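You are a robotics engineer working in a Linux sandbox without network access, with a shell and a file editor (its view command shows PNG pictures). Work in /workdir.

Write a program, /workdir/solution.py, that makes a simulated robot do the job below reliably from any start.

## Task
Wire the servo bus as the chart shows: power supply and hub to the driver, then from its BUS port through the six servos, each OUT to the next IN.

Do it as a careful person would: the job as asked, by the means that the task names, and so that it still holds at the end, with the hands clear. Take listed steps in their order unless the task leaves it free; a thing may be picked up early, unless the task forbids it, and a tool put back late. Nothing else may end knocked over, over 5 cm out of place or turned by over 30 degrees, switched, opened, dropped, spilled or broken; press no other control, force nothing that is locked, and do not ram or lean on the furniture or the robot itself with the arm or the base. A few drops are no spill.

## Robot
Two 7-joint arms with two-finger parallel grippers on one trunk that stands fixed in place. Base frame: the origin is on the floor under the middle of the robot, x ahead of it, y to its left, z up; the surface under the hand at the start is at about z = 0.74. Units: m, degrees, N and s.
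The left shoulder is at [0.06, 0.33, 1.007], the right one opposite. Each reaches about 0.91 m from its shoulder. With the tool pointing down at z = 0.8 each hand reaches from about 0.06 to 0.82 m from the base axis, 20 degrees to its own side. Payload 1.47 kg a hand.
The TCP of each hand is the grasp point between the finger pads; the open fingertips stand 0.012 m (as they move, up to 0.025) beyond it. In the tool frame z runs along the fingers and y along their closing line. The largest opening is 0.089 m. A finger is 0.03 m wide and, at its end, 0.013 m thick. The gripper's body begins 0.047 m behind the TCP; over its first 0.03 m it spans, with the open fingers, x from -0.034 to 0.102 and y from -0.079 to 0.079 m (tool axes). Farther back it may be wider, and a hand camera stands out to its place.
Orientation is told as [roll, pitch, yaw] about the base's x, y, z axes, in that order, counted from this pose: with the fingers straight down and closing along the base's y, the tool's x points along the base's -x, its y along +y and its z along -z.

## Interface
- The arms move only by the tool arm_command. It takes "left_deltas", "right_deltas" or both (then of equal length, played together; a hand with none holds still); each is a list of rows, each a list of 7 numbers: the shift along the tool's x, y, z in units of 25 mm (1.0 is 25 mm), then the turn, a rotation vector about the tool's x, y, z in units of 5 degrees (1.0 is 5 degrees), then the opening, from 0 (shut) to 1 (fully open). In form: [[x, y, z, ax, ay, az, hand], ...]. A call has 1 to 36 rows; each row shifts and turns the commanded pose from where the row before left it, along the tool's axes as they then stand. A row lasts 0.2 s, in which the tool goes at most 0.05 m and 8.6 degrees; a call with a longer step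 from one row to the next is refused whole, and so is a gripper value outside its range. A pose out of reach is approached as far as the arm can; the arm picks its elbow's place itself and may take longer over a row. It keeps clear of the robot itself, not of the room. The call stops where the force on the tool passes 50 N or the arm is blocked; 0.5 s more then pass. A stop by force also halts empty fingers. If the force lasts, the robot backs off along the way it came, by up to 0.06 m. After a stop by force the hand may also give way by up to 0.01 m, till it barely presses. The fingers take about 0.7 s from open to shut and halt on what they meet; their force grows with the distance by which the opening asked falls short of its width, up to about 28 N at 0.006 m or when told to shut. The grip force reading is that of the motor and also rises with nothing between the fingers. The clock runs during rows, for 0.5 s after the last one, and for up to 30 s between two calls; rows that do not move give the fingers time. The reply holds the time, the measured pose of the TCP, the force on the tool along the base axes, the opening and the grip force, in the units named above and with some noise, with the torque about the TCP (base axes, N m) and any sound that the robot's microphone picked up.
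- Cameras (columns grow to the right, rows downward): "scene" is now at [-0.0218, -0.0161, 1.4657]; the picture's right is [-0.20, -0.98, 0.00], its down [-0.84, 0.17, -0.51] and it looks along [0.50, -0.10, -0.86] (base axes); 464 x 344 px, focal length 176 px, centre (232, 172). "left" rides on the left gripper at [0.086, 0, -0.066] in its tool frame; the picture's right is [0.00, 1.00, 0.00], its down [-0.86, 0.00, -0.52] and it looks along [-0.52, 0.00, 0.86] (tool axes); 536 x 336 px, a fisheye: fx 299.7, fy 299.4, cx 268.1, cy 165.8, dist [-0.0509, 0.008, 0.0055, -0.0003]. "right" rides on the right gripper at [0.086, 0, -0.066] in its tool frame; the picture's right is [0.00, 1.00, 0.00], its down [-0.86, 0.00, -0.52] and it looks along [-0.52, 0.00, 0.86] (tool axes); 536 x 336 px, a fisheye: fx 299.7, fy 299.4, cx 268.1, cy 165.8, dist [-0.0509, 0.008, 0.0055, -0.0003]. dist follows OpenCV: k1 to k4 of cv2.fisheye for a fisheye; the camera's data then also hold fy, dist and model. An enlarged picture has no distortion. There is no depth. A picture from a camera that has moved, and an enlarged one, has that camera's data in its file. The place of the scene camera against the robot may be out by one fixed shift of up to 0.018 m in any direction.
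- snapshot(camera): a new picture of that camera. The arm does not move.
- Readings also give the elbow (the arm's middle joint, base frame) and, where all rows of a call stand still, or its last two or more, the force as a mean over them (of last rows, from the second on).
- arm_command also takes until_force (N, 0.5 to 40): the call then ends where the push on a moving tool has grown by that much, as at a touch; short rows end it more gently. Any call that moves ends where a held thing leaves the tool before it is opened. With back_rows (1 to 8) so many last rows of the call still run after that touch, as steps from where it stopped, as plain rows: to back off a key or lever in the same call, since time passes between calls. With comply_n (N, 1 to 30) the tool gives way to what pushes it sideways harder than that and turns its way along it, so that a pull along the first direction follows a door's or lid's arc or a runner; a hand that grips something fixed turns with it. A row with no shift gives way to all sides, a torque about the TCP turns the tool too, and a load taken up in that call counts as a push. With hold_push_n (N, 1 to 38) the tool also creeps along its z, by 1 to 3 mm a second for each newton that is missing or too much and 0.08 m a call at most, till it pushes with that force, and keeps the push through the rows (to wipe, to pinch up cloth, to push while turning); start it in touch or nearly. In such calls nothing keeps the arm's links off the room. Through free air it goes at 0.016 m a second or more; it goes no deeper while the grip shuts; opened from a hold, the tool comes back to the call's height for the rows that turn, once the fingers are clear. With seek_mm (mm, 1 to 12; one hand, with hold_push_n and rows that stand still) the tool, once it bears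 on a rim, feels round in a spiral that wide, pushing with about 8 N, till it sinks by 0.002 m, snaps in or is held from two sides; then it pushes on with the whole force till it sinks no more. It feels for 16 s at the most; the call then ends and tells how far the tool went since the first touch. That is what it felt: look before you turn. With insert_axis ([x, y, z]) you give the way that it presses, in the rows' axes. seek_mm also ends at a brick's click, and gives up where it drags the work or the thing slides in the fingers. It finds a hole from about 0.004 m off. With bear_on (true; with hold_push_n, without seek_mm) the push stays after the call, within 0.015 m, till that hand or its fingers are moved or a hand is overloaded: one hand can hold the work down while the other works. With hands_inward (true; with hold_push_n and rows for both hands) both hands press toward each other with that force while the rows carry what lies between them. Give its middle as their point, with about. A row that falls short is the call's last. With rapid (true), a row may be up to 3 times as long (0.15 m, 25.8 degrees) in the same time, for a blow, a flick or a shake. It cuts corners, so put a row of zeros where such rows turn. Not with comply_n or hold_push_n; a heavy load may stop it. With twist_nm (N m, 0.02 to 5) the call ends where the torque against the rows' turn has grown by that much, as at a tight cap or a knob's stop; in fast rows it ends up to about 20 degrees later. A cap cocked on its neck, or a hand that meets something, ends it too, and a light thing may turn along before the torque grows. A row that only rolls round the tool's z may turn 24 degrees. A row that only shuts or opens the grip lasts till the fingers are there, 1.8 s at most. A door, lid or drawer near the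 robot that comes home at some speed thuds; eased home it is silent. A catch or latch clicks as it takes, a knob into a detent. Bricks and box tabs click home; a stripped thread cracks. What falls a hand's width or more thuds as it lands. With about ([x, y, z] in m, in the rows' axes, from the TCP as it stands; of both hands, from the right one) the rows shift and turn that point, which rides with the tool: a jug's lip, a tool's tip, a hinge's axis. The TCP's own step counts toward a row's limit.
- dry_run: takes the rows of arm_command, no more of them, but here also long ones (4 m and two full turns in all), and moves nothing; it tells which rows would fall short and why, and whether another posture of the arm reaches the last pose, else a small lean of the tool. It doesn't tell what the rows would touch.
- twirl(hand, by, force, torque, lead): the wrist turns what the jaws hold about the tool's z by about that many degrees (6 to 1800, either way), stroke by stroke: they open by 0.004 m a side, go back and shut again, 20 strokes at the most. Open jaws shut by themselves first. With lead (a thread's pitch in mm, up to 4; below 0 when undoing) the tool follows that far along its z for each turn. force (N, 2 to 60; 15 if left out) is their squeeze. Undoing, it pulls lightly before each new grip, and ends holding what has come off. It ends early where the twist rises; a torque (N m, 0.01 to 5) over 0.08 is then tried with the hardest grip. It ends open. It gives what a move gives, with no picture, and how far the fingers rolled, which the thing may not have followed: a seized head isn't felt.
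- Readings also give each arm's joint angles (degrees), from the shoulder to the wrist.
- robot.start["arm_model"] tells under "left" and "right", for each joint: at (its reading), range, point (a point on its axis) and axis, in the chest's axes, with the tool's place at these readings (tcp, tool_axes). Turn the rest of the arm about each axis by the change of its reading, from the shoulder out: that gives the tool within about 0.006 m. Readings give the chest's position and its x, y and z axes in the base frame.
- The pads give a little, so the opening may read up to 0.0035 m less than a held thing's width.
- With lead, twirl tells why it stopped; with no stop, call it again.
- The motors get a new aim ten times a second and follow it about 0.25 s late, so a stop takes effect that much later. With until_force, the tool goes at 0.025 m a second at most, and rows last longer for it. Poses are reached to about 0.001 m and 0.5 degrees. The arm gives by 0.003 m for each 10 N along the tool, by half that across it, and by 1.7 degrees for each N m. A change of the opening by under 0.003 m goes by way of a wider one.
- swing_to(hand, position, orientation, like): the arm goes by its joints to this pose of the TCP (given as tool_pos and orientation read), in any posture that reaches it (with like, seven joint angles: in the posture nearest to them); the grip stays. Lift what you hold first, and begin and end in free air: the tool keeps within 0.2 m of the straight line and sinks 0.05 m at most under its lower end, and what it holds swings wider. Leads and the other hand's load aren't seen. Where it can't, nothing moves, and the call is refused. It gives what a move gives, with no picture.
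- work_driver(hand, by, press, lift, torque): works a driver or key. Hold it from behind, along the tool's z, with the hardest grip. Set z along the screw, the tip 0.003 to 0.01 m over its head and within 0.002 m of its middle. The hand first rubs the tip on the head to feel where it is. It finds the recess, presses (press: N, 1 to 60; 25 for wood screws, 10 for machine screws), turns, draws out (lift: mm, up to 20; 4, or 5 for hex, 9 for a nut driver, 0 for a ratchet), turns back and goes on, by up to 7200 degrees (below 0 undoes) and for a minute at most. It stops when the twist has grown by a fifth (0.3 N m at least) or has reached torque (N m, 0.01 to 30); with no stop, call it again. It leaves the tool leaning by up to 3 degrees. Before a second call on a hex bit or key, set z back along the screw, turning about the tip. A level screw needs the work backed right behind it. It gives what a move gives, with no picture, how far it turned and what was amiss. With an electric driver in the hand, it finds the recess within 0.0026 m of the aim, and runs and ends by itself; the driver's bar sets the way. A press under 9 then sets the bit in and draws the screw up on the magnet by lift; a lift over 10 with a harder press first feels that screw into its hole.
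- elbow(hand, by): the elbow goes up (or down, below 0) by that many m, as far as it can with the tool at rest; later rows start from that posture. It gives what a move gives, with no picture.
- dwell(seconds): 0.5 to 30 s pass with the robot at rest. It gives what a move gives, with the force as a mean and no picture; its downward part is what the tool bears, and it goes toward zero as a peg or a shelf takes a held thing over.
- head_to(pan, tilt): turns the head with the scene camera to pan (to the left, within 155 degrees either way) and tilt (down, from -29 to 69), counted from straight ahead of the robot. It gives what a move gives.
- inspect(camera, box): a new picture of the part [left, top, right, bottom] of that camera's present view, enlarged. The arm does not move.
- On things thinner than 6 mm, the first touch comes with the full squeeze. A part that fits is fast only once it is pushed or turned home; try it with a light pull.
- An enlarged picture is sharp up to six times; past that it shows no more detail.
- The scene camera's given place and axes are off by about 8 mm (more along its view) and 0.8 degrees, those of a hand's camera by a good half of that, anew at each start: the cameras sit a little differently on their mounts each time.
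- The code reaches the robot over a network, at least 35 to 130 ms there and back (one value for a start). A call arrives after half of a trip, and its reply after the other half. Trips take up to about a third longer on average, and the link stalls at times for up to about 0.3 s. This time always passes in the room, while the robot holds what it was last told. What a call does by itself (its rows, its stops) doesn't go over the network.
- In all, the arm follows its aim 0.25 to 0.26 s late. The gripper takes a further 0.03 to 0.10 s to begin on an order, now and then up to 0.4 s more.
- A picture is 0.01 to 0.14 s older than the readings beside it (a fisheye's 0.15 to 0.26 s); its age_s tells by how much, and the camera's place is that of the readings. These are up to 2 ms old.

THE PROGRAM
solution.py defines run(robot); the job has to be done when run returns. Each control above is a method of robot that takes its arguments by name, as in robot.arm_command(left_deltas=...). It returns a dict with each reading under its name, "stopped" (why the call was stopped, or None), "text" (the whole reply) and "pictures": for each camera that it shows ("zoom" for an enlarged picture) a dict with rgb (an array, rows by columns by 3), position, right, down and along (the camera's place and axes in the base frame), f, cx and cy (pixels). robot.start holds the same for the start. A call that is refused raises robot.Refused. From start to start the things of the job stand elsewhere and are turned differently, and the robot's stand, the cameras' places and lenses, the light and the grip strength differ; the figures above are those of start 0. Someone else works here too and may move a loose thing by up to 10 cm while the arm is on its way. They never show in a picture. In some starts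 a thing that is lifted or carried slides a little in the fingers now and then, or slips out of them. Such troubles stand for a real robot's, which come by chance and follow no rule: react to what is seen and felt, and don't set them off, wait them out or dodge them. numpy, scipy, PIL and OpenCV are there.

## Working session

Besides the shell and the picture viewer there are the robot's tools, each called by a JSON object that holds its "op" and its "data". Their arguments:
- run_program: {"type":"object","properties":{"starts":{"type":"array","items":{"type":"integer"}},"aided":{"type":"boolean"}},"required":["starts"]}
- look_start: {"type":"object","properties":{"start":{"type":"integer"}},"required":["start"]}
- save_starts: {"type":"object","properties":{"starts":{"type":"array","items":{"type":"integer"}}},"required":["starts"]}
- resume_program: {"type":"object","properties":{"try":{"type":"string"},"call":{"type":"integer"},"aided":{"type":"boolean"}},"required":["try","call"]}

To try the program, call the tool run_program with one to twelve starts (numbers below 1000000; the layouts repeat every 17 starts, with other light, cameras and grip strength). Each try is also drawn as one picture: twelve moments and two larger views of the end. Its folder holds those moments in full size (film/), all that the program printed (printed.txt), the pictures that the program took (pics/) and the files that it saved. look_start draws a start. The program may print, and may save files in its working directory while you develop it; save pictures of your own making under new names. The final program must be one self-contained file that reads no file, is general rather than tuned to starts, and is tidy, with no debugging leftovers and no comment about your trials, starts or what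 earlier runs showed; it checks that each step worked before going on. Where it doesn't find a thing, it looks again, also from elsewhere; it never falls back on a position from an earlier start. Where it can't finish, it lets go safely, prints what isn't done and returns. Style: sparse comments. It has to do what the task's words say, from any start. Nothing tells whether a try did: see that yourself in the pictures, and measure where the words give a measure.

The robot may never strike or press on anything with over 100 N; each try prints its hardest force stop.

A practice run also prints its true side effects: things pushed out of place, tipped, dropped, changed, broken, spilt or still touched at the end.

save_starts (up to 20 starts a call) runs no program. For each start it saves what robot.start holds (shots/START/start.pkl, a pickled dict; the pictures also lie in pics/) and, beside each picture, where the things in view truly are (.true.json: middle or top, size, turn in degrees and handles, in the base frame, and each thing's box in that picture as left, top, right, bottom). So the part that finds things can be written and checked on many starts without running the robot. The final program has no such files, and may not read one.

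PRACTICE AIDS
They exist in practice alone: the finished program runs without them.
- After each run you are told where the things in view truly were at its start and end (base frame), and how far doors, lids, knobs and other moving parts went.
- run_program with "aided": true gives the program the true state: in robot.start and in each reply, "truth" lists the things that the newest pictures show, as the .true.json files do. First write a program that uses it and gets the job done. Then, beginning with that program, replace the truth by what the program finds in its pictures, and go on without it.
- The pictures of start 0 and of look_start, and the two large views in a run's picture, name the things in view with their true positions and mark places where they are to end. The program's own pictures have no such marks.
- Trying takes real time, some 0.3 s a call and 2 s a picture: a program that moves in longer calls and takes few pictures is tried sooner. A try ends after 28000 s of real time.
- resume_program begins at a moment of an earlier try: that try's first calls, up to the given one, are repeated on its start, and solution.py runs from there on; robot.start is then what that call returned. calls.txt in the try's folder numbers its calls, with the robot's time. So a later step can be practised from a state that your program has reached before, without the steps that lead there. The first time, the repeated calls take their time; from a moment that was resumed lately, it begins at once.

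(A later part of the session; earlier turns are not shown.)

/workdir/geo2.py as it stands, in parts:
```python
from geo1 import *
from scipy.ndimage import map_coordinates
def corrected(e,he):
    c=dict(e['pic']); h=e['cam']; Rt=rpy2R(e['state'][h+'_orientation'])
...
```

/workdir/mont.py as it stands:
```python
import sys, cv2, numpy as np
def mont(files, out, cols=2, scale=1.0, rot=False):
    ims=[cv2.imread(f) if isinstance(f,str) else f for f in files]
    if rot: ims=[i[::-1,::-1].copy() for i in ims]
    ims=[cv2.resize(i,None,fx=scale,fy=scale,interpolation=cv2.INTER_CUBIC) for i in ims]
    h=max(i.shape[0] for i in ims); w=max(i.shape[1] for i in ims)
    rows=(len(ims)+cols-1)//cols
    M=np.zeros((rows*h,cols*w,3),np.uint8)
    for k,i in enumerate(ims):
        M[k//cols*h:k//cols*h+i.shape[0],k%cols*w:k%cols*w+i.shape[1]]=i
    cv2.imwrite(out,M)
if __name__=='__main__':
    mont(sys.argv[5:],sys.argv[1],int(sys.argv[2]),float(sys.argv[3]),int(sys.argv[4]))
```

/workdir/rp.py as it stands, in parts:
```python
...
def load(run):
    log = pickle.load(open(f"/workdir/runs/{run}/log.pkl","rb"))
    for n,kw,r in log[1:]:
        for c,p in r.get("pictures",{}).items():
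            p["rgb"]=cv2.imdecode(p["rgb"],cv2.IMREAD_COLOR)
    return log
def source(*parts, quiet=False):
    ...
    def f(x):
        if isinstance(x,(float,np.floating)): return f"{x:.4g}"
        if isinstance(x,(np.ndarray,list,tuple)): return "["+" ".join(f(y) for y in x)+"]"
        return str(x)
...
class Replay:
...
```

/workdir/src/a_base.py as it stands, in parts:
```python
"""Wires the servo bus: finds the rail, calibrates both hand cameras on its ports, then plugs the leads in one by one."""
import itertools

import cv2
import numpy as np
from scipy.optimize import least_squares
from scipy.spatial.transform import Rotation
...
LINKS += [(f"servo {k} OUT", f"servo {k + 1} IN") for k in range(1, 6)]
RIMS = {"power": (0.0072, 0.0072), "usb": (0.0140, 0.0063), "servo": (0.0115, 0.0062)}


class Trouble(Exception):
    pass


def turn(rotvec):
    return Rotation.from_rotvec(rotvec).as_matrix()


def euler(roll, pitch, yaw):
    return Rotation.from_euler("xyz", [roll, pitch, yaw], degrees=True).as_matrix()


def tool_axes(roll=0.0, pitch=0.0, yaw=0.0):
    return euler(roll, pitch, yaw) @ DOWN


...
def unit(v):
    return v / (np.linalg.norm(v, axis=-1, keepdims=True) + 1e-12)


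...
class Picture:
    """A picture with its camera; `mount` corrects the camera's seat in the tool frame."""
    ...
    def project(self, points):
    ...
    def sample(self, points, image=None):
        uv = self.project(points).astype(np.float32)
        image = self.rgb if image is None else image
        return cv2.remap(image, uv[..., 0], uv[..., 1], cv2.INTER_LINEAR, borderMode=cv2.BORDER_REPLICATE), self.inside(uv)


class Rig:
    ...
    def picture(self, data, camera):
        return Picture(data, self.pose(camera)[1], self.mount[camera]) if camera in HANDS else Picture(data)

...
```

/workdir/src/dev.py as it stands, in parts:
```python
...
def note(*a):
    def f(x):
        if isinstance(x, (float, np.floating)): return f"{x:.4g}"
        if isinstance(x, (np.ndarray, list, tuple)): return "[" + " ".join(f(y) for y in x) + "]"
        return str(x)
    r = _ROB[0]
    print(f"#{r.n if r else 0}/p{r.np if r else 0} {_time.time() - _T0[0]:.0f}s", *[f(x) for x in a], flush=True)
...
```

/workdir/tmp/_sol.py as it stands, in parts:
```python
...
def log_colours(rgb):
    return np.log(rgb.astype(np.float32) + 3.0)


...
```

View /workdir/tmp/m.png

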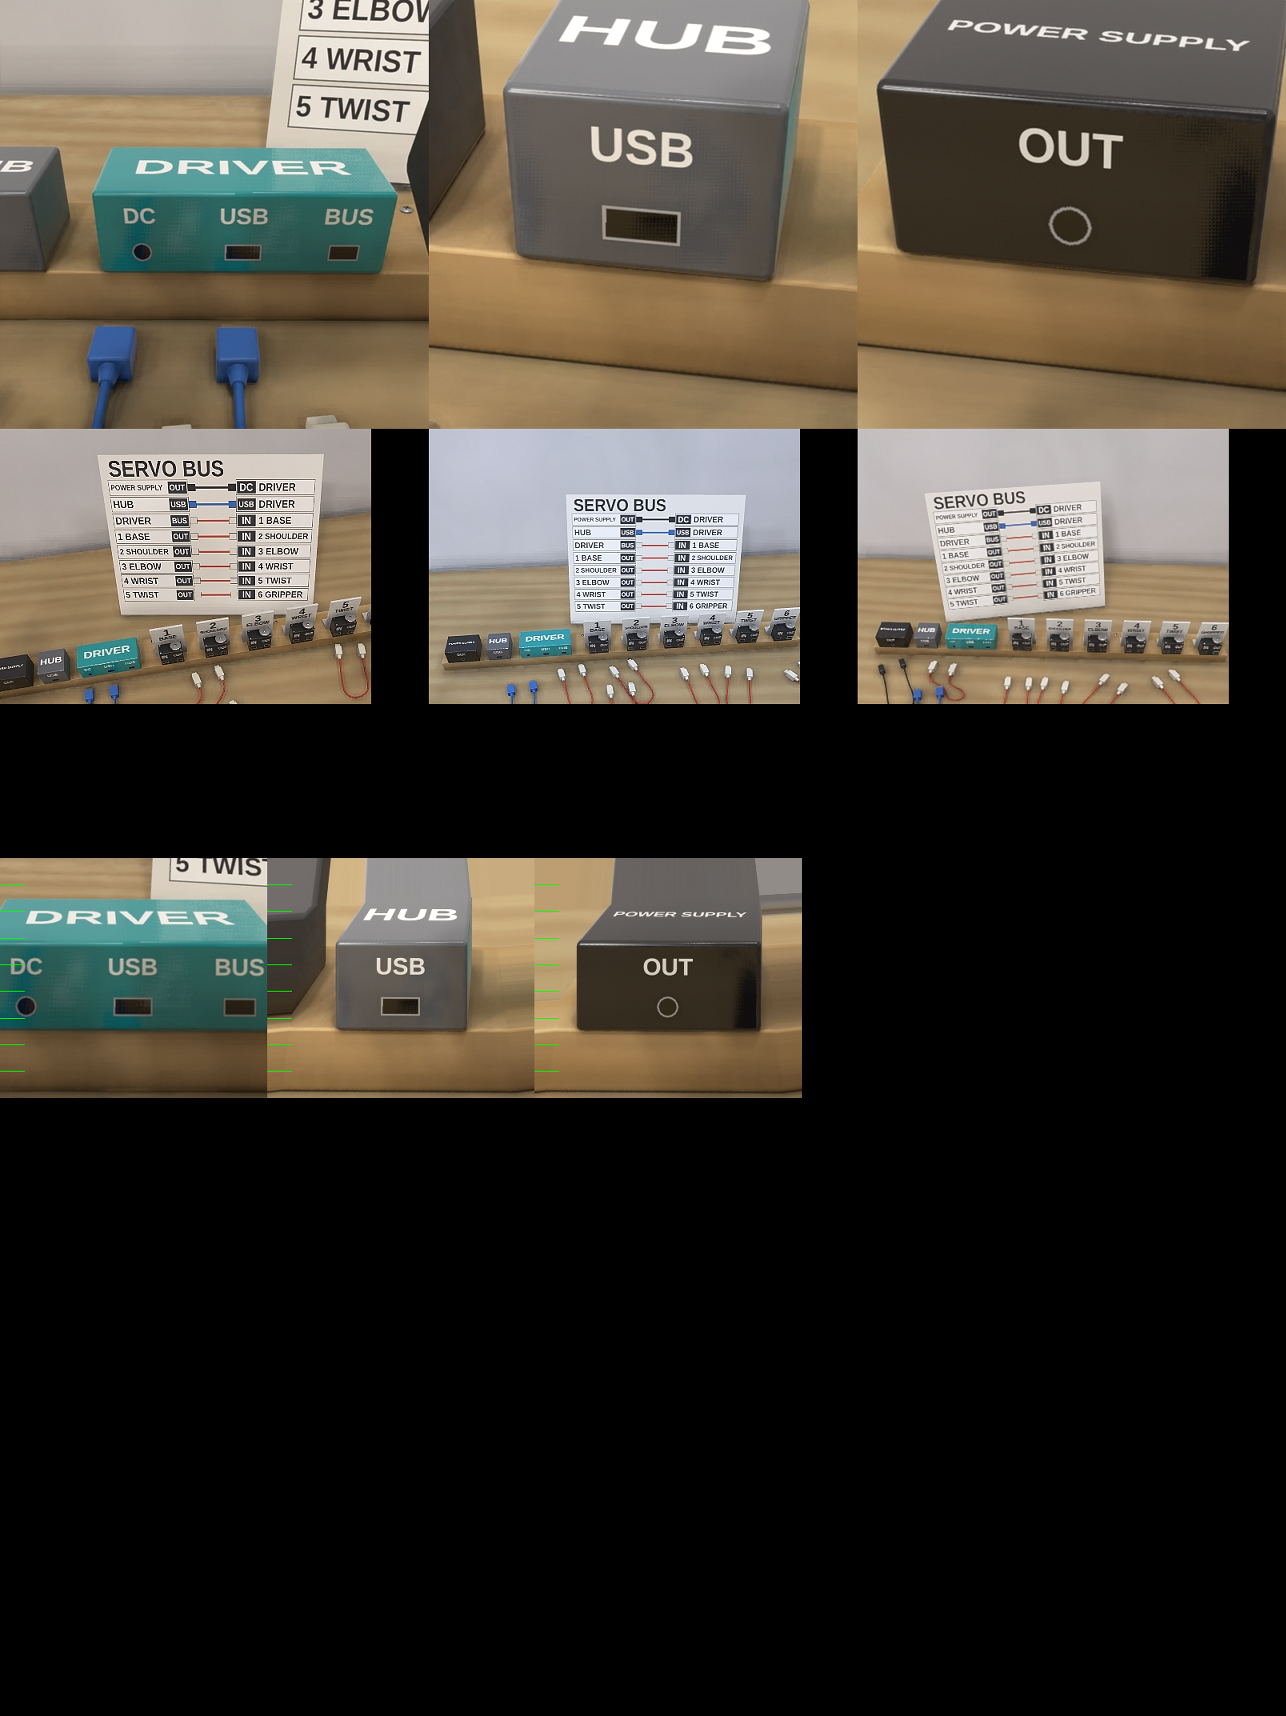

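```bash
cd /workdir && cat > src/c_vision.py <<'EOF'


def ramp(x, low, high):
    return np.clip((x - low) / (high - low), 0, 1).astype(np.float32)


def ring(x, width, height, radius):
    corners = [(1, 1), (-1, 1), (-1, -1), (1, -1)]
    return [[x, sy * (width / 2 - radius) + radius * np.cos(a), sz * (height / 2 - radius) + radius * np.sin(a)]
            for k, (sy, sz) in enumerate(corners) for a in np.radians(90 * k + np.array([0, 30, 60, 90]))]


def plug_parts(kind):
    """Body, nose and strain relief as convex point sets: x along the plug, from the body's middle."""
    (w, h, r), (length, *nose) = BODIES[kind], NOSES[kind]
    half, edge = BODY_LENGTH / 2, 0.6 * r
    body = [ring(s * (half - edge), w, h, r) + ring(s * half, w - 2 * edge, h - 2 * edge, r - edge) for s in (-1, 1)]
    return [np.vstack(body), np.array(ring(half - 0.002, *nose) + ring(half + length, *nose)),
            np.array(ring(-half, 0.008, 0.008, 0.004) + ring(-TAIL, 0.005, 0.005, 0.0025))]


PARTS = {kind: plug_parts(kind) for kind in BODIES}


class Plug:
    def __init__(self, kind, p, R, score=0.0, port=None):
        self.kind, self.p, self.R, self.score, self.port = kind, np.array(p, float), R, score, port
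        self.mate, self.path, self.doubt = None, None, 0.0

    @property
    def yaw(self):
        return float(np.degrees(np.arctan2(self.R[1, 0], self.R[0, 0])))

    @property
    def tilt(self):
        return float(-np.degrees(np.arcsin(self.R[2, 0])))

    @property
    def tip(self):
        return self.point(BODY_LENGTH / 2 + NOSES[self.kind][0])

    def point(self, ahead):
        return self.p + ahead * self.R[:, 0]

    def outline(self, picture, spacing=0.0007):
        """Points of the silhouette in the plug's frame, their outward normals in the picture, and their part."""
        hulls, found = [], []
        for k, part in enumerate(PARTS[self.kind]):
            uv = picture.project(self.p + part @ self.R.T).astype(np.float32)
            order = cv2.convexHull(uv, returnPoints=False)[:, 0]
            hulls.append(uv[order])
            loop = part[np.r_[order, order[0]]]
            flat = uv[np.r_[order, order[0]]]
            along = np.r_[0, np.cumsum(np.linalg.norm(np.diff(flat, axis=0), axis=1))]
            at = np.arange(0, along[-1], spacing * picture.f / np.linalg.norm(self.p - picture.position))
            edge = np.diff(flat, axis=0)[np.searchsorted(along, at, side="right") - 1]
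            points = np.stack([np.interp(at, along, c) for c in loop.T], -1)
            found += [(k, point, normal) for point, normal in zip(points, unit(edge[:, ::-1] * [1, -1]))]
        pixels = picture.project(self.p + np.array([f[1] for f in found]) @ self.R.T)
        keep = [f for f, (u, v) in zip(found, pixels)
                if all(cv2.pointPolygonTest(hull, (float(u), float(v)), False) < 0 for k, hull in enumerate(hulls) if k != f[0])]
        return tuple(np.array([f[i] for f in keep]) for i in (1, 2, 0))


def colour_maps(rgb, wood):
    """How much each pixel looks like each kind's plug and cable, against the colour of the table."""
    r, g, b = np.moveaxis(log_colours(rgb) - wood, -1, 0)
    blue, red = ramp(b - r, 0.6, 1.1), ramp(r - g, 0.15, 0.5)
    white = ramp(b - r, 0.06, 0.24) * ramp(g, -0.6, -0.3) * (1 - blue)
    black = ramp(-g, 0.4, 0.75) * ramp(b - r, -0.1, 0.15) * (1 - blue) * (1 - red)
    return {"servo": (white, red), "usb": (blue, blue), "power": (black, black)}


class Board:
    """A picture laid flat on the table in front of the rail."""

    def __init__(self, picture, rail, low, high, res, hidden=()):
        self.picture, self.table, self.z, self.res = picture, rail.table, rail.table + 0.006, res
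        self.low = np.array(low[:2], float)
        x, y = np.mgrid[low[0]:high[0]:res, low[1]:high[1]:res]
        self.grid = np.stack([x, y, np.full_like(x, self.z)], -1)
        cover = np.zeros(picture.rgb.shape[:2], np.uint8)
        for points in hidden:
            cv2.fillConvexPoly(cover, cv2.convexHull(picture.project(points).astype(np.int32)), 255)
        self.rgb, seen = picture.sample(self.grid)
        self.seen = seen & (picture.sample(self.grid, cover)[0] == 0)
        colours = log_colours(self.rgb)
        table = self.seen & (x < rail.origin[0] - 0.005)
        warm = table & (colours[..., 0] - colours[..., 2] > 0.15)
        self.wood = np.median(colours[warm if warm.sum() > 50 else table | ~table.any()], axis=0)
        self.maps = colour_maps(self.rgb, self.wood)
        self.on_table = self.seen & (x < rail.origin[0] + 0.003)
        self.clutter = np.max([m for pair in self.maps.values() for m in pair], axis=0)

    def cells(self, xy):
        return (np.asarray(xy)[..., :2] - self.low) / self.res

    def read(self, image, xy, outside=0.0):
        cells = np.moveaxis(self.cells(xy), -1, 0)
        return map_coordinates(image, cells, order=1, cval=outside, prefilter=False)

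    def flatten(self, points):
        rays = points - self.picture.position
        return points + rays * (self.z - points[..., 2:]) / rays[..., 2:]

    def stencils(self, plug, size):
        """Weights for the plug's shape and for the stub of cable behind it."""
        def draw(points):
            cells = (self.flatten(plug.p + points @ plug.R.T) - plug.p)[:, 1::-1] / self.res + size
            image = np.zeros((2 * size + 1,) * 2, np.uint8)
            return cv2.fillConvexPoly(image, cv2.convexHull((cells * 16).astype(np.int32)), 1, shift=4)

        def grown(image, by):
            return cv2.dilate(image, cv2.getStructuringElement(cv2.MORPH_ELLIPSE, (2 * round(by / self.res) + 1,) * 2))

        body, nose, cone = map(draw, PARTS[plug.kind])
        stub = draw(np.array(ring(-TAIL - 0.001, 0.002, 0.002, 0.001) + ring(-TAIL - 0.011, 0.002, 0.002, 0.001)))
        inside = (body | cone | nose if plug.kind == "servo" else body | cone).astype(np.float32)
        border = (grown(body | cone | nose, 0.003) > (body | cone | nose | grown(stub, 0.002))).astype(np.float32)
        return inside / inside.sum() - border / border.sum(), stub.astype(np.float32) / stub.sum()

    def match(self, kind, near, span, yaws):
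        """The best flat-lying plug within `span` of a place."""
        size, span = int(0.036 / self.res), int(span / self.res)
        middle = np.round(self.cells(near))
        patches = [cv2.getRectSubPix(m * self.seen, (2 * (size + span) + 1,) * 2, (float(middle[1]), float(middle[0])))
                   for m in self.maps[kind]]
        centre, best = np.r_[self.low + middle * self.res, self.table + BODIES[kind][1] / 2], None
        for yaw in yaws:
            plug = Plug(kind, centre, euler(0, 0, yaw))
            shape, stub = (cv2.matchTemplate(p, s, cv2.TM_CCORR) for p, s in zip(patches, self.stencils(plug, size)))
            scores = 0.8 * shape + 0.2 * stub
            cell = np.unravel_index(scores.argmax(), scores.shape)
            if best is None or scores[cell] > best.score:
                best = Plug(kind, centre + np.r_[np.array(cell) - span, 0] * self.res, plug.R, float(scores[cell]))
        return best

    def plugs(self, kind, seated=()):
        blobs = cv2.GaussianBlur(self.maps[kind][0] * self.on_table, (0, 0), 0.004 / self.res)
        blobs -= cv2.GaussianBlur(self.maps[kind][0] * self.on_table, (0, 0), 0.02 / self.res)
        tops = (blobs > 0.3) & (blobs >= cv2.dilate(blobs, np.ones((int(0.012 / self.res),) * 2))) & self.on_table
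        found = []
        for cell in sorted(map(tuple, np.argwhere(tops)), key=lambda c: -blobs[c])[:40]:
            plug = self.match(kind, self.grid[cell], 0.009, range(0, 360, 12))
            found.append(self.match(kind, plug.p, 0.003, plug.yaw + np.arange(-8, 9, 2)))
        taken, plugs = [self.flatten(s.point(-0.004)) for s in seated], []
        for plug in sorted(found, key=lambda f: -f.score):
            if plug.score > 0.42 and all(np.linalg.norm((plug.p - t)[:2]) > 0.0125 for t in taken):
                plugs.append(plug)
                taken.append(plug.p)
        return plugs

    def trace(self, plugs, start):
        """Follows the cable from one plug; gives cost and path for each plug that it can end in."""
        ds, bends = 0.004, np.radians([-36, -25, -16, -9, -4, 0, 4, 9, 16, 25, 36])
        cable = self.maps[start.kind][1]
        miss = np.where(self.seen, np.minimum(1 - cv2.GaussianBlur(cable, (0, 0), 0.0007 / self.res), 1 - 0.6 * self.clutter), 0.4)
        tails = np.array([self.flatten(p.point(-TAIL))[:2] for p in plugs])
        heads = unit(np.array([self.flatten(p.point(0))[:2] for p in plugs]) - tails)
        me = plugs.index(start)
        paths, cost, bend = tails[me][None, None], np.zeros(1), np.zeros(1)
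        angle, ends = np.array([np.arctan2(-heads[me, 1], -heads[me, 0])]), {}
        for step in range(int((CABLES[start.kind] + 0.06) / ds)):
            angles = angle[:, None] + bends
            strides = ds * np.stack([np.cos(angles), np.sin(angles)], -1)
            places = paths[:, None, -1] + strides
            costs = (cost[:, None] + self.read(miss, places, 0.4) + 0.5 * self.read(miss, places - strides / 2, 0.4)
                     + (bends / 0.7) ** 2 + ((bends - bend[:, None]) / 0.5) ** 2).ravel()
            order = np.argsort(costs)
            keys = np.c_[places.reshape(-1, 2) / 0.0012, angles.ravel() / 0.12].round().astype(np.int64) @ [1 << 40, 1 << 20, 1]
            order = order[np.sort(np.unique(keys[order], return_index=True)[1])][:500]
            parent = order // len(bends)
            paths = np.concatenate([paths[parent], places.reshape(-1, 1, 2)[order]], 1)
            cost, angle, bend = costs[order], angles.ravel()[order], bends[order % len(bends)]
            gaps = np.linalg.norm(paths[:, None, -1] - tails, axis=-1)
            askew = 1 - np.stack([np.cos(angle), np.sin(angle)], -1) @ heads.T
            length = (step + 1) * ds
            totals = cost[:, None] + (gaps / 0.003) ** 2 + 8 * askew + LENGTH_WEIGHT * ((length - CABLES[start.kind]) / 0.02) ** 2
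            for k in np.flatnonzero(gaps.min(0) < 0.007):
                i = totals[:, k].argmin()
                if k != me and totals[i, k] < ends.get(plugs[k], (np.inf,))[0]:
                    ends[plugs[k]] = (float(totals[i, k]), paths[i])
        return ends

    def pair(self, plugs):
        """Sets each plug's mate and path, and as doubt how nearly another pairing fits as well."""
        ends = {p: self.trace(plugs, p) for p in plugs}
        alone = 14.0

        def link(a, b):
            return min(ends[a].get(b, (np.inf,))[0], ends[b].get(a, (np.inf,))[0])

        def pairings(rest):
            if not rest:
                return [(0.0, ())]
            a, options = rest[0], [(alone + c, pairs) for c, pairs in solved(rest[1:])]
            for b in rest[1:]:
                if link(a, b) < 2 * alone:
                    options += [(link(a, b) + c, pairs + ((a, b),)) for c, pairs in solved(tuple(p for p in rest[1:] if p is not b))]
            return sorted(options, key=lambda o: o[0])[:30]

        solved = functools.lru_cache(None)(pairings)
        options = solved(tuple(plugs))
        for a, b in options[0][1]:
            margin = min([c for c, pairs in options if (a, b) not in pairs], default=np.inf) - options[0][0]
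            path = ends[a][b][1] if ends[a].get(b, (np.inf,))[0] == link(a, b) else ends[b][a][1][::-1]
            a.mate, a.path, b.mate, b.path = b, path, a, path[::-1]
            a.doubt = b.doubt = float(np.exp(-margin / 2))
            note("pair", a.port or a.p[:2] * 1000, a.yaw, b.port or b.p[:2] * 1000, b.yaw, "cost", link(a, b), "len", len(path) * 4 - 4, "margin", margin)  #dbg
EOF
python3 - <<'EOF'
import re
p='/workdir/src/a_base.py'; s=open(p).read()
s=s.replace("import itertools\n","import functools\nimport itertools\n").replace("from scipy.optimize","from scipy.ndimage import map_coordinates\nfrom scipy.optimize")
s=s.replace('''"servo": (0.0115, 0.0062)}
''','''"servo": (0.0115, 0.0062)}

# Plug bodies: width, height, edge radius. Noses: length, width, height, edge radius.
BODIES = {"power": (0.013, 0.013, 0.002), "usb": (0.016, 0.012, 0.001), "servo": (0.013, 0.012, 0.001)}
NOSES = {"power": (0.010, 0.0055, 0.0055, 0.00275), "usb": (0.009, 0.012, 0.0045, 0.0003), "servo": (0.007, 0.0098, 0.0042, 0.0003)}
BODY_LENGTH = 0.022
TAIL = 0.019
CABLES = {"power": 0.30, "usb": 0.28, "servo": 0.21}
LENGTH_WEIGHT = 0.0
''')
open(p,'w').write(s)
EOF
cat > viz.py <<'EOF'
import cv2,numpy as np
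def draw_board(B,plugs,scale=1):
    im=np.ascontiguousarray(B.rgb[...,::-1]).copy(); im[~B.seen]//=3
    im=cv2.resize(im,None,fx=scale,fy=scale,interpolation=cv2.INTER_CUBIC)
    P=lambda xy:((B.cells(xy)[...,::-1]+0.5)*scale*16).astype(np.int32)
    for p in plugs:
        pts=np.array([[.011,.0065,0],[.02,0,0],[.011,-.0065,0],[-.011,-.0065,0],[-.011,.0065,0]])
        cv2.polylines(im,[P(B.flatten(p.p+pts@p.R.T))],True,(0,255,0) if p.mate else (255,0,255),1,cv2.LINE_AA,4)
        if p.path is not None: cv2.polylines(im,[P(p.path)],False,(255,255,0),1,cv2.LINE_AA,4)
    im=im[::-1,::-1].copy()
    for p in plugs:
        u,v=np.array(im.shape[1::-1])-P(B.flatten(p.p))//16
        cv2.putText(im,f"{p.score*100:.0f}",(int(u)+8,int(v)),0,0.35,(0,0,0),1,cv2.LINE_AA)
    return im
EOF
cat > t7.py <<'EOF'
from rp import *
from viz import *
from mont import mont
import time
ims=[]
for run in ("007_start0","007_start1","007_start4"):
    S=source("a_base","b_rail","c_vision","z_survey",quiet=True)
    keep=[]; R0=S.Rail
    class R2(R0):
        def __init__(s,*a): super().__init__(*a); keep.append(s)
    S.Rail=R2
    log=load(run); S.run(Replay(log)); rail=keep[0]
    S.note=lambda *a:print(*[np.round(x,1) if not isinstance(x,str) else x for x in a])
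    for n,kw,r in log[1:]:
        if "left_tool_pos" in r: st=r
        if n=="snapshot" and kw["camera"] in S.HANDS:
            h=kw["camera"]; pic=S.Picture(r["pictures"][h],S.tool_axes(*st[h+"_orientation"]),rail.rig.mount[h])
            t=time.time(); y=pic.position[1]
            B=S.Board(pic,rail,[rail.origin[0]-0.33,y-0.26],[rail.origin[0]+0.03,y+0.26],0.001)
            allp=[]
            for kind in S.BODIES:
                pl=B.plugs(kind); t1=time.time(); B.pair(pl); allp+=pl
            print(run,h,"time",time.time()-t,np.exp(B.wood))
            ims.append(draw_board(B,allp))
mont(ims,"tmp/m.png",4)
EOF
python3 t7.py
```

```text
Traceback (most recent call last):
  File "/workdir/t7.py", line 22, in <module>
    pl=B.plugs(kind); t1=time.time(); B.pair(pl); allp+=pl
  File "/workdir/tmp/_sol.py", line 476, in plugs
    plug = self.match(kind, self.grid[cell], 0.009, range(0, 360, 12))
  File "/workdir/tmp/_sol.py", line 463, in match
    shape, stub = (cv2.matchTemplate(p, s, cv2.TM_CCORR) for p, s in zip(patches, self.stencils(plug, size)))
    ^^^^^^^^^^^
  File "/workdir/tmp/_sol.py", line 463, in <genexpr>
    shape, stub = (cv2.matchTemplate(p, s, cv2.TM_CCORR) for p, s in zip(patches, self.stencils(plug, size)))
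                   ~~~~~~~~~~~~~~~~~^^^^^^^^^^^^^^^^^^^^
cv2.error: OpenCV(4.12.0) /io/opencv/modules/imgproc/src/templmatch.cpp:1168: error: (-215:Assertion failed) (depth == CV_8U || depth == CV_32F) && type == _templ.type() && _img.dims() <= 2 in function 'matchTemplate'
```

View /workdir/tmp/m.png

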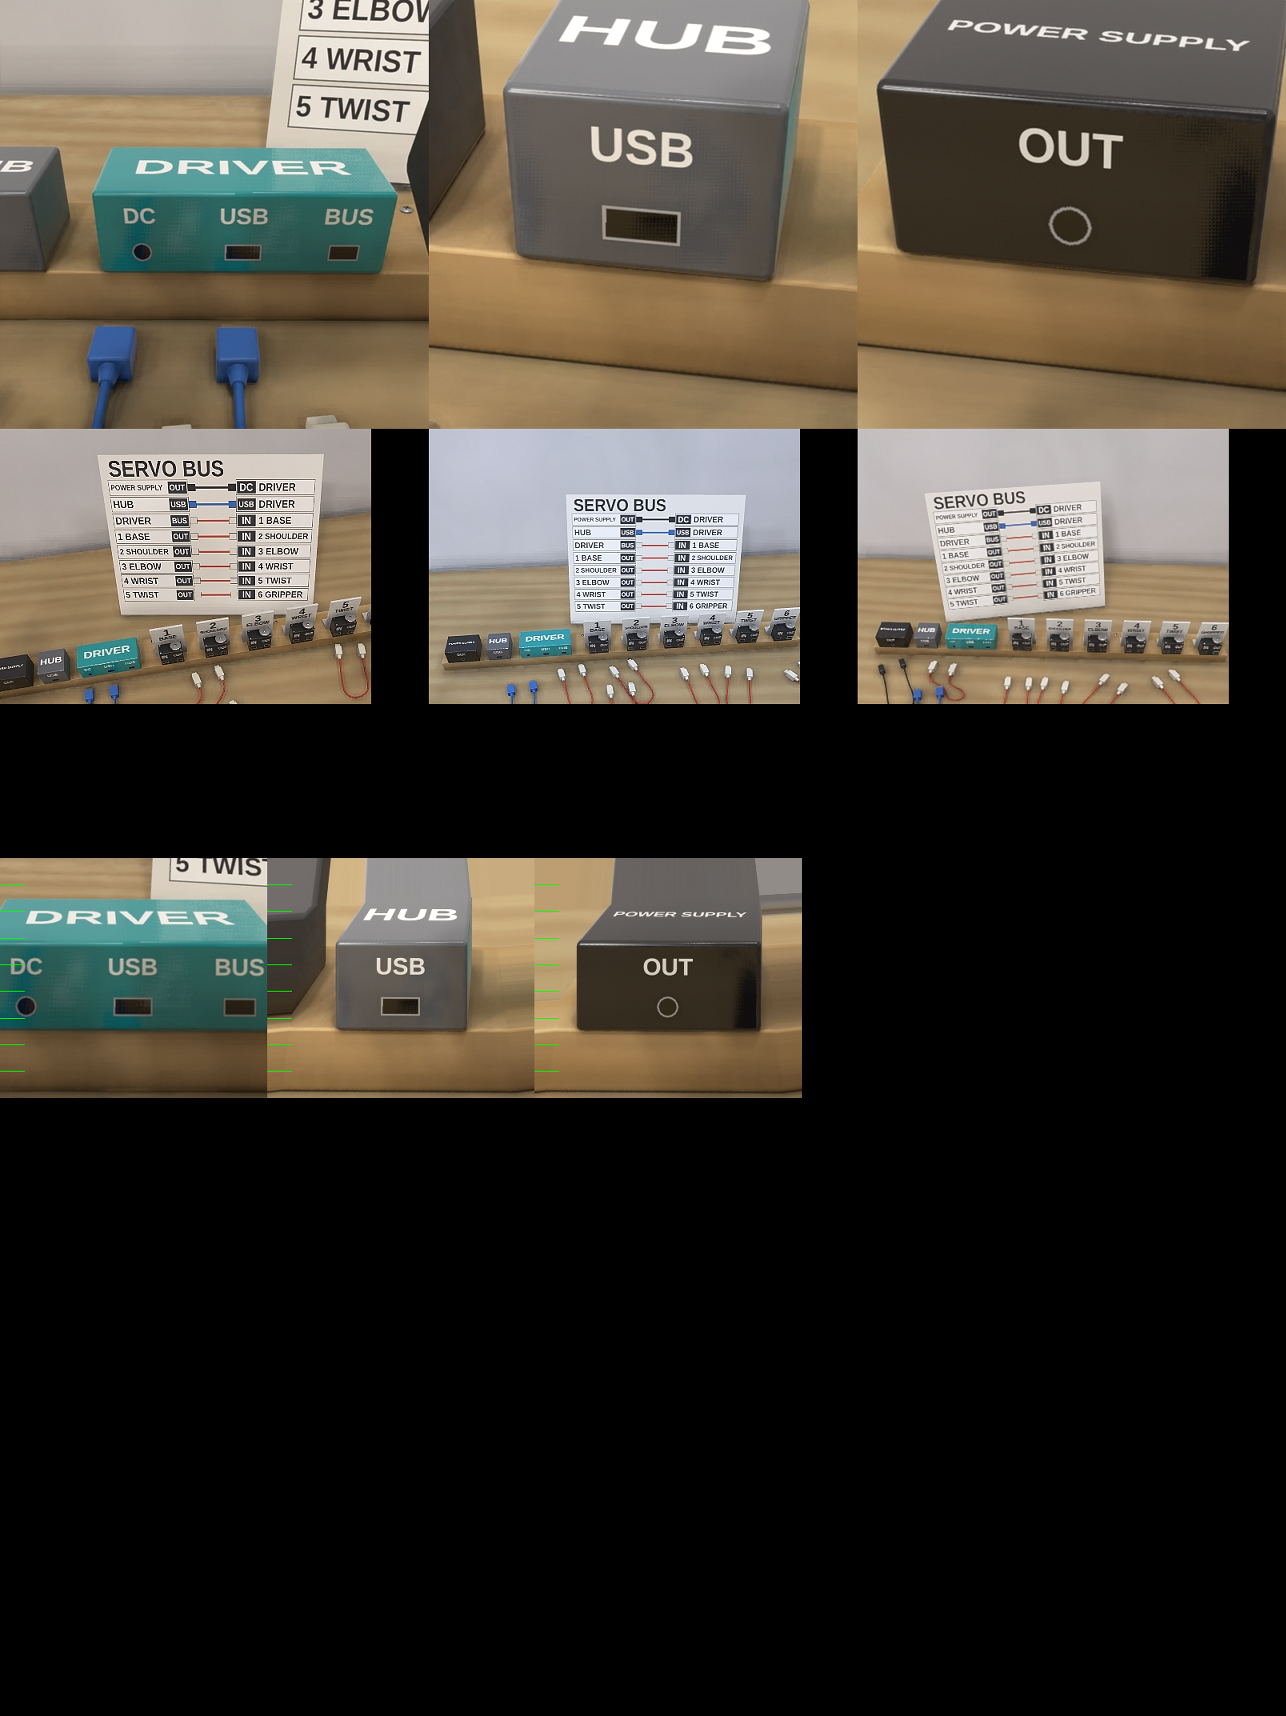

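```bash
cd /workdir && sed -i 's/stub.astype(np.float32) \/ stub.sum()/stub.astype(np.float32) \/ int(stub.sum())/' src/c_vision.py && rm tmp/m.png && python3 t7.py
```

```text
pair [434.3 155.9] 6.0 [438.3 107.9] 6.0 cost 8.5 len 208 margin 19.5
007_start0 left time 2.936154365539551 [184.      156.00003 115.00001]
pair [435.3 156.7] 8.0 [439.3 108.7] 10.0 cost 9.1 len 212 margin 18.9
pair [407.3 -89.3] 16.0 [393.3 -42.3] 16.0 cost 10.8 len 208 margin 17.2
pair [488.3 -26.3] 8.0 [497.3 -73.3] 10.0 cost 14.5 len 212 margin 13.5
007_start0 left time 3.90944504737854 [170.00002  142.00003  104.999985]
pair [ 491.3 -371. ] -10.0 [ 499.3 -323. ] -8.0 cost 6.3 len 212 margin 21.7
pair [ 433.3 -416. ] -16.0 [ 419.3 -462. ] -16.0 cost 7.9 len 212 margin 20.1
007_start0 right time 2.1665916442871094 [188.99997 157.00002 115.00001]
pair [ 498.3 -323.8] -12.0 [ 490.3 -370.8] -12.0 cost 5.6 len 212 margin 22.4
pair [496.3 -72.8] 10.0 [487.3 -25.8] 10.0 cost 12.1 len 212 margin 15.9
pair [407.3 -88.8] 18.0 [392.3 -42.8] 18.0 cost 6.8 len 208 margin 21.2
007_start0 right time 2.7912540435791016 [170.00002  141.00003  104.000015]
pair [575.5 158. ] -12.0 [535.5 166. ] 168.0 cost 0.2 len 4 margin 27.8
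pair [676.5 -68. ] 18.0 [ 621.5 -102. ] -2.0 cost 11.3 len 72 margin 0.6
pair [690.5   5. ] 10.0 [680.5  52. ] 10.0 cost 11.1 len 212 margin 16.9
007_start1 left time 4.846018075942993 [185.99998 165.00002 132.00002]
pair [573.5 157.7] -18.0 [530.5 163.7] 180.0 cost 0.7 len 8 margin 27.3
pair [566.5 110.7] -12.0 [511.5 118.7] 174.0 cost 0.5 len 16 margin 27.5
pair [ 654.5 -224.3] 8.0 [ 661.5 -271.3] 6.0 cost 13.7 len 208 margin 14.3
pair [618.5 -51.3] 2.0 [620.5 -99.3] 2.0 cost 10.8 len 212 margin 1.3
pair [687.5   5.7] 12.0 [678.5  53.7] 14.0 cost 9.8 len 212 margin 18.2
pair [675.5 -66.3] 22.0 [ 694.5 -110.3] 22.0 cost 11.7 len 212 margin 1.3
007_start1 left time 5.385481595993042 [168.99997 148.00002 118.00001]
pair [ 662.5 -272.6] 8.0 [ 656.5 -224.6] 10.0 cost 20.2 len 212 margin 7.8
pair [ 639.5 -371.6] -16.0 [ 652.5 -324.6] -14.0 cost 20.7 len 212 margin 7.3
pair [ 626.5 -466.6] 28.0 [ 649.5 -508.6] 30.0 cost 15.9 len 208 margin 12.1
007_start1 right time 2.2832701206207275 [180.99995 153.      118.00001]
pair [ 652.5 -325.8] -16.0 [ 639.5 -371.8] -16.0 cost 21.2 len 212 margin 6.8
pair [ 656.5 -225.8] 6.0 [ 662.5 -273.8] 6.0 cost 19.6 len 212 margin 8.4
pair [622.5 -99.8] 2.0 [ 696.5 -111.8] 22.0 cost 12.7 len 152 margin 2.3
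007_start1 right time 3.297154664993286 [200.      167.99998 131.00002]
pair [674. 273.] -8.0 [680. 321.] -8.0 cost 14.3 len 212 margin 13.7
pair [635. 140.] -4.0 [634.  92.] -4.0 cost 8.7 len 212 margin 19.3
007_start4 left time 3.2627570629119873 [203.99998 173.99998 132.99997]
pair [674.  274.9] -6.0 [681.  322.9] -4.0 cost 12.7 len 212 margin 15.3
pair [653.  -78.1] -34.0 [ 625.  -118.1] -36.0 cost 8.4 len 212 margin 19.6
pair [637.   57.9] -14.0 [626.   10.9] -14.0 cost 8.1 len 212 margin 19.9
pair [635.   93.9] 0.0 [636.  141.9] -2.0 cost 7.0 len 212 margin 21.0
007_start4 left time 4.344297409057617 [185.99998 159.00003 121.00001]
pair [ 629.  -115.8] -30.0 [656.  -75.8] -32.0 cost 13.4 len 208 margin 14.6
pair [ 675.  -241.8] 28.0 [ 651.  -199.8] 30.0 cost 9.0 len 212 margin 19.0
007_start4 right time 2.32674503326416 [181.99998 157.99998 122.99999]
pair [629.   11.2] -12.0 [639.   59.2] -10.0 cost 10.5 len 208 margin 17.5
pair [637.   94.2] 0.0 [638.  142.2] 0.0 cost 11.1 len 212 margin 16.9
pair [ 543.  -213.8] 12.0 [ 432.  -247.8] -100.0 cost 7.7 len 92 margin 3.5
pair [656.  -77.8] -34.0 [ 630.  -117.8] -34.0 cost 10.2 len 212 margin 17.8
pair [ 651.  -199.8] 28.0 [ 675.  -241.8] 28.0 cost 12.7 len 208 margin 15.3
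007_start4 right time 3.229259729385376 [196.99998 171.      132.99997]
```

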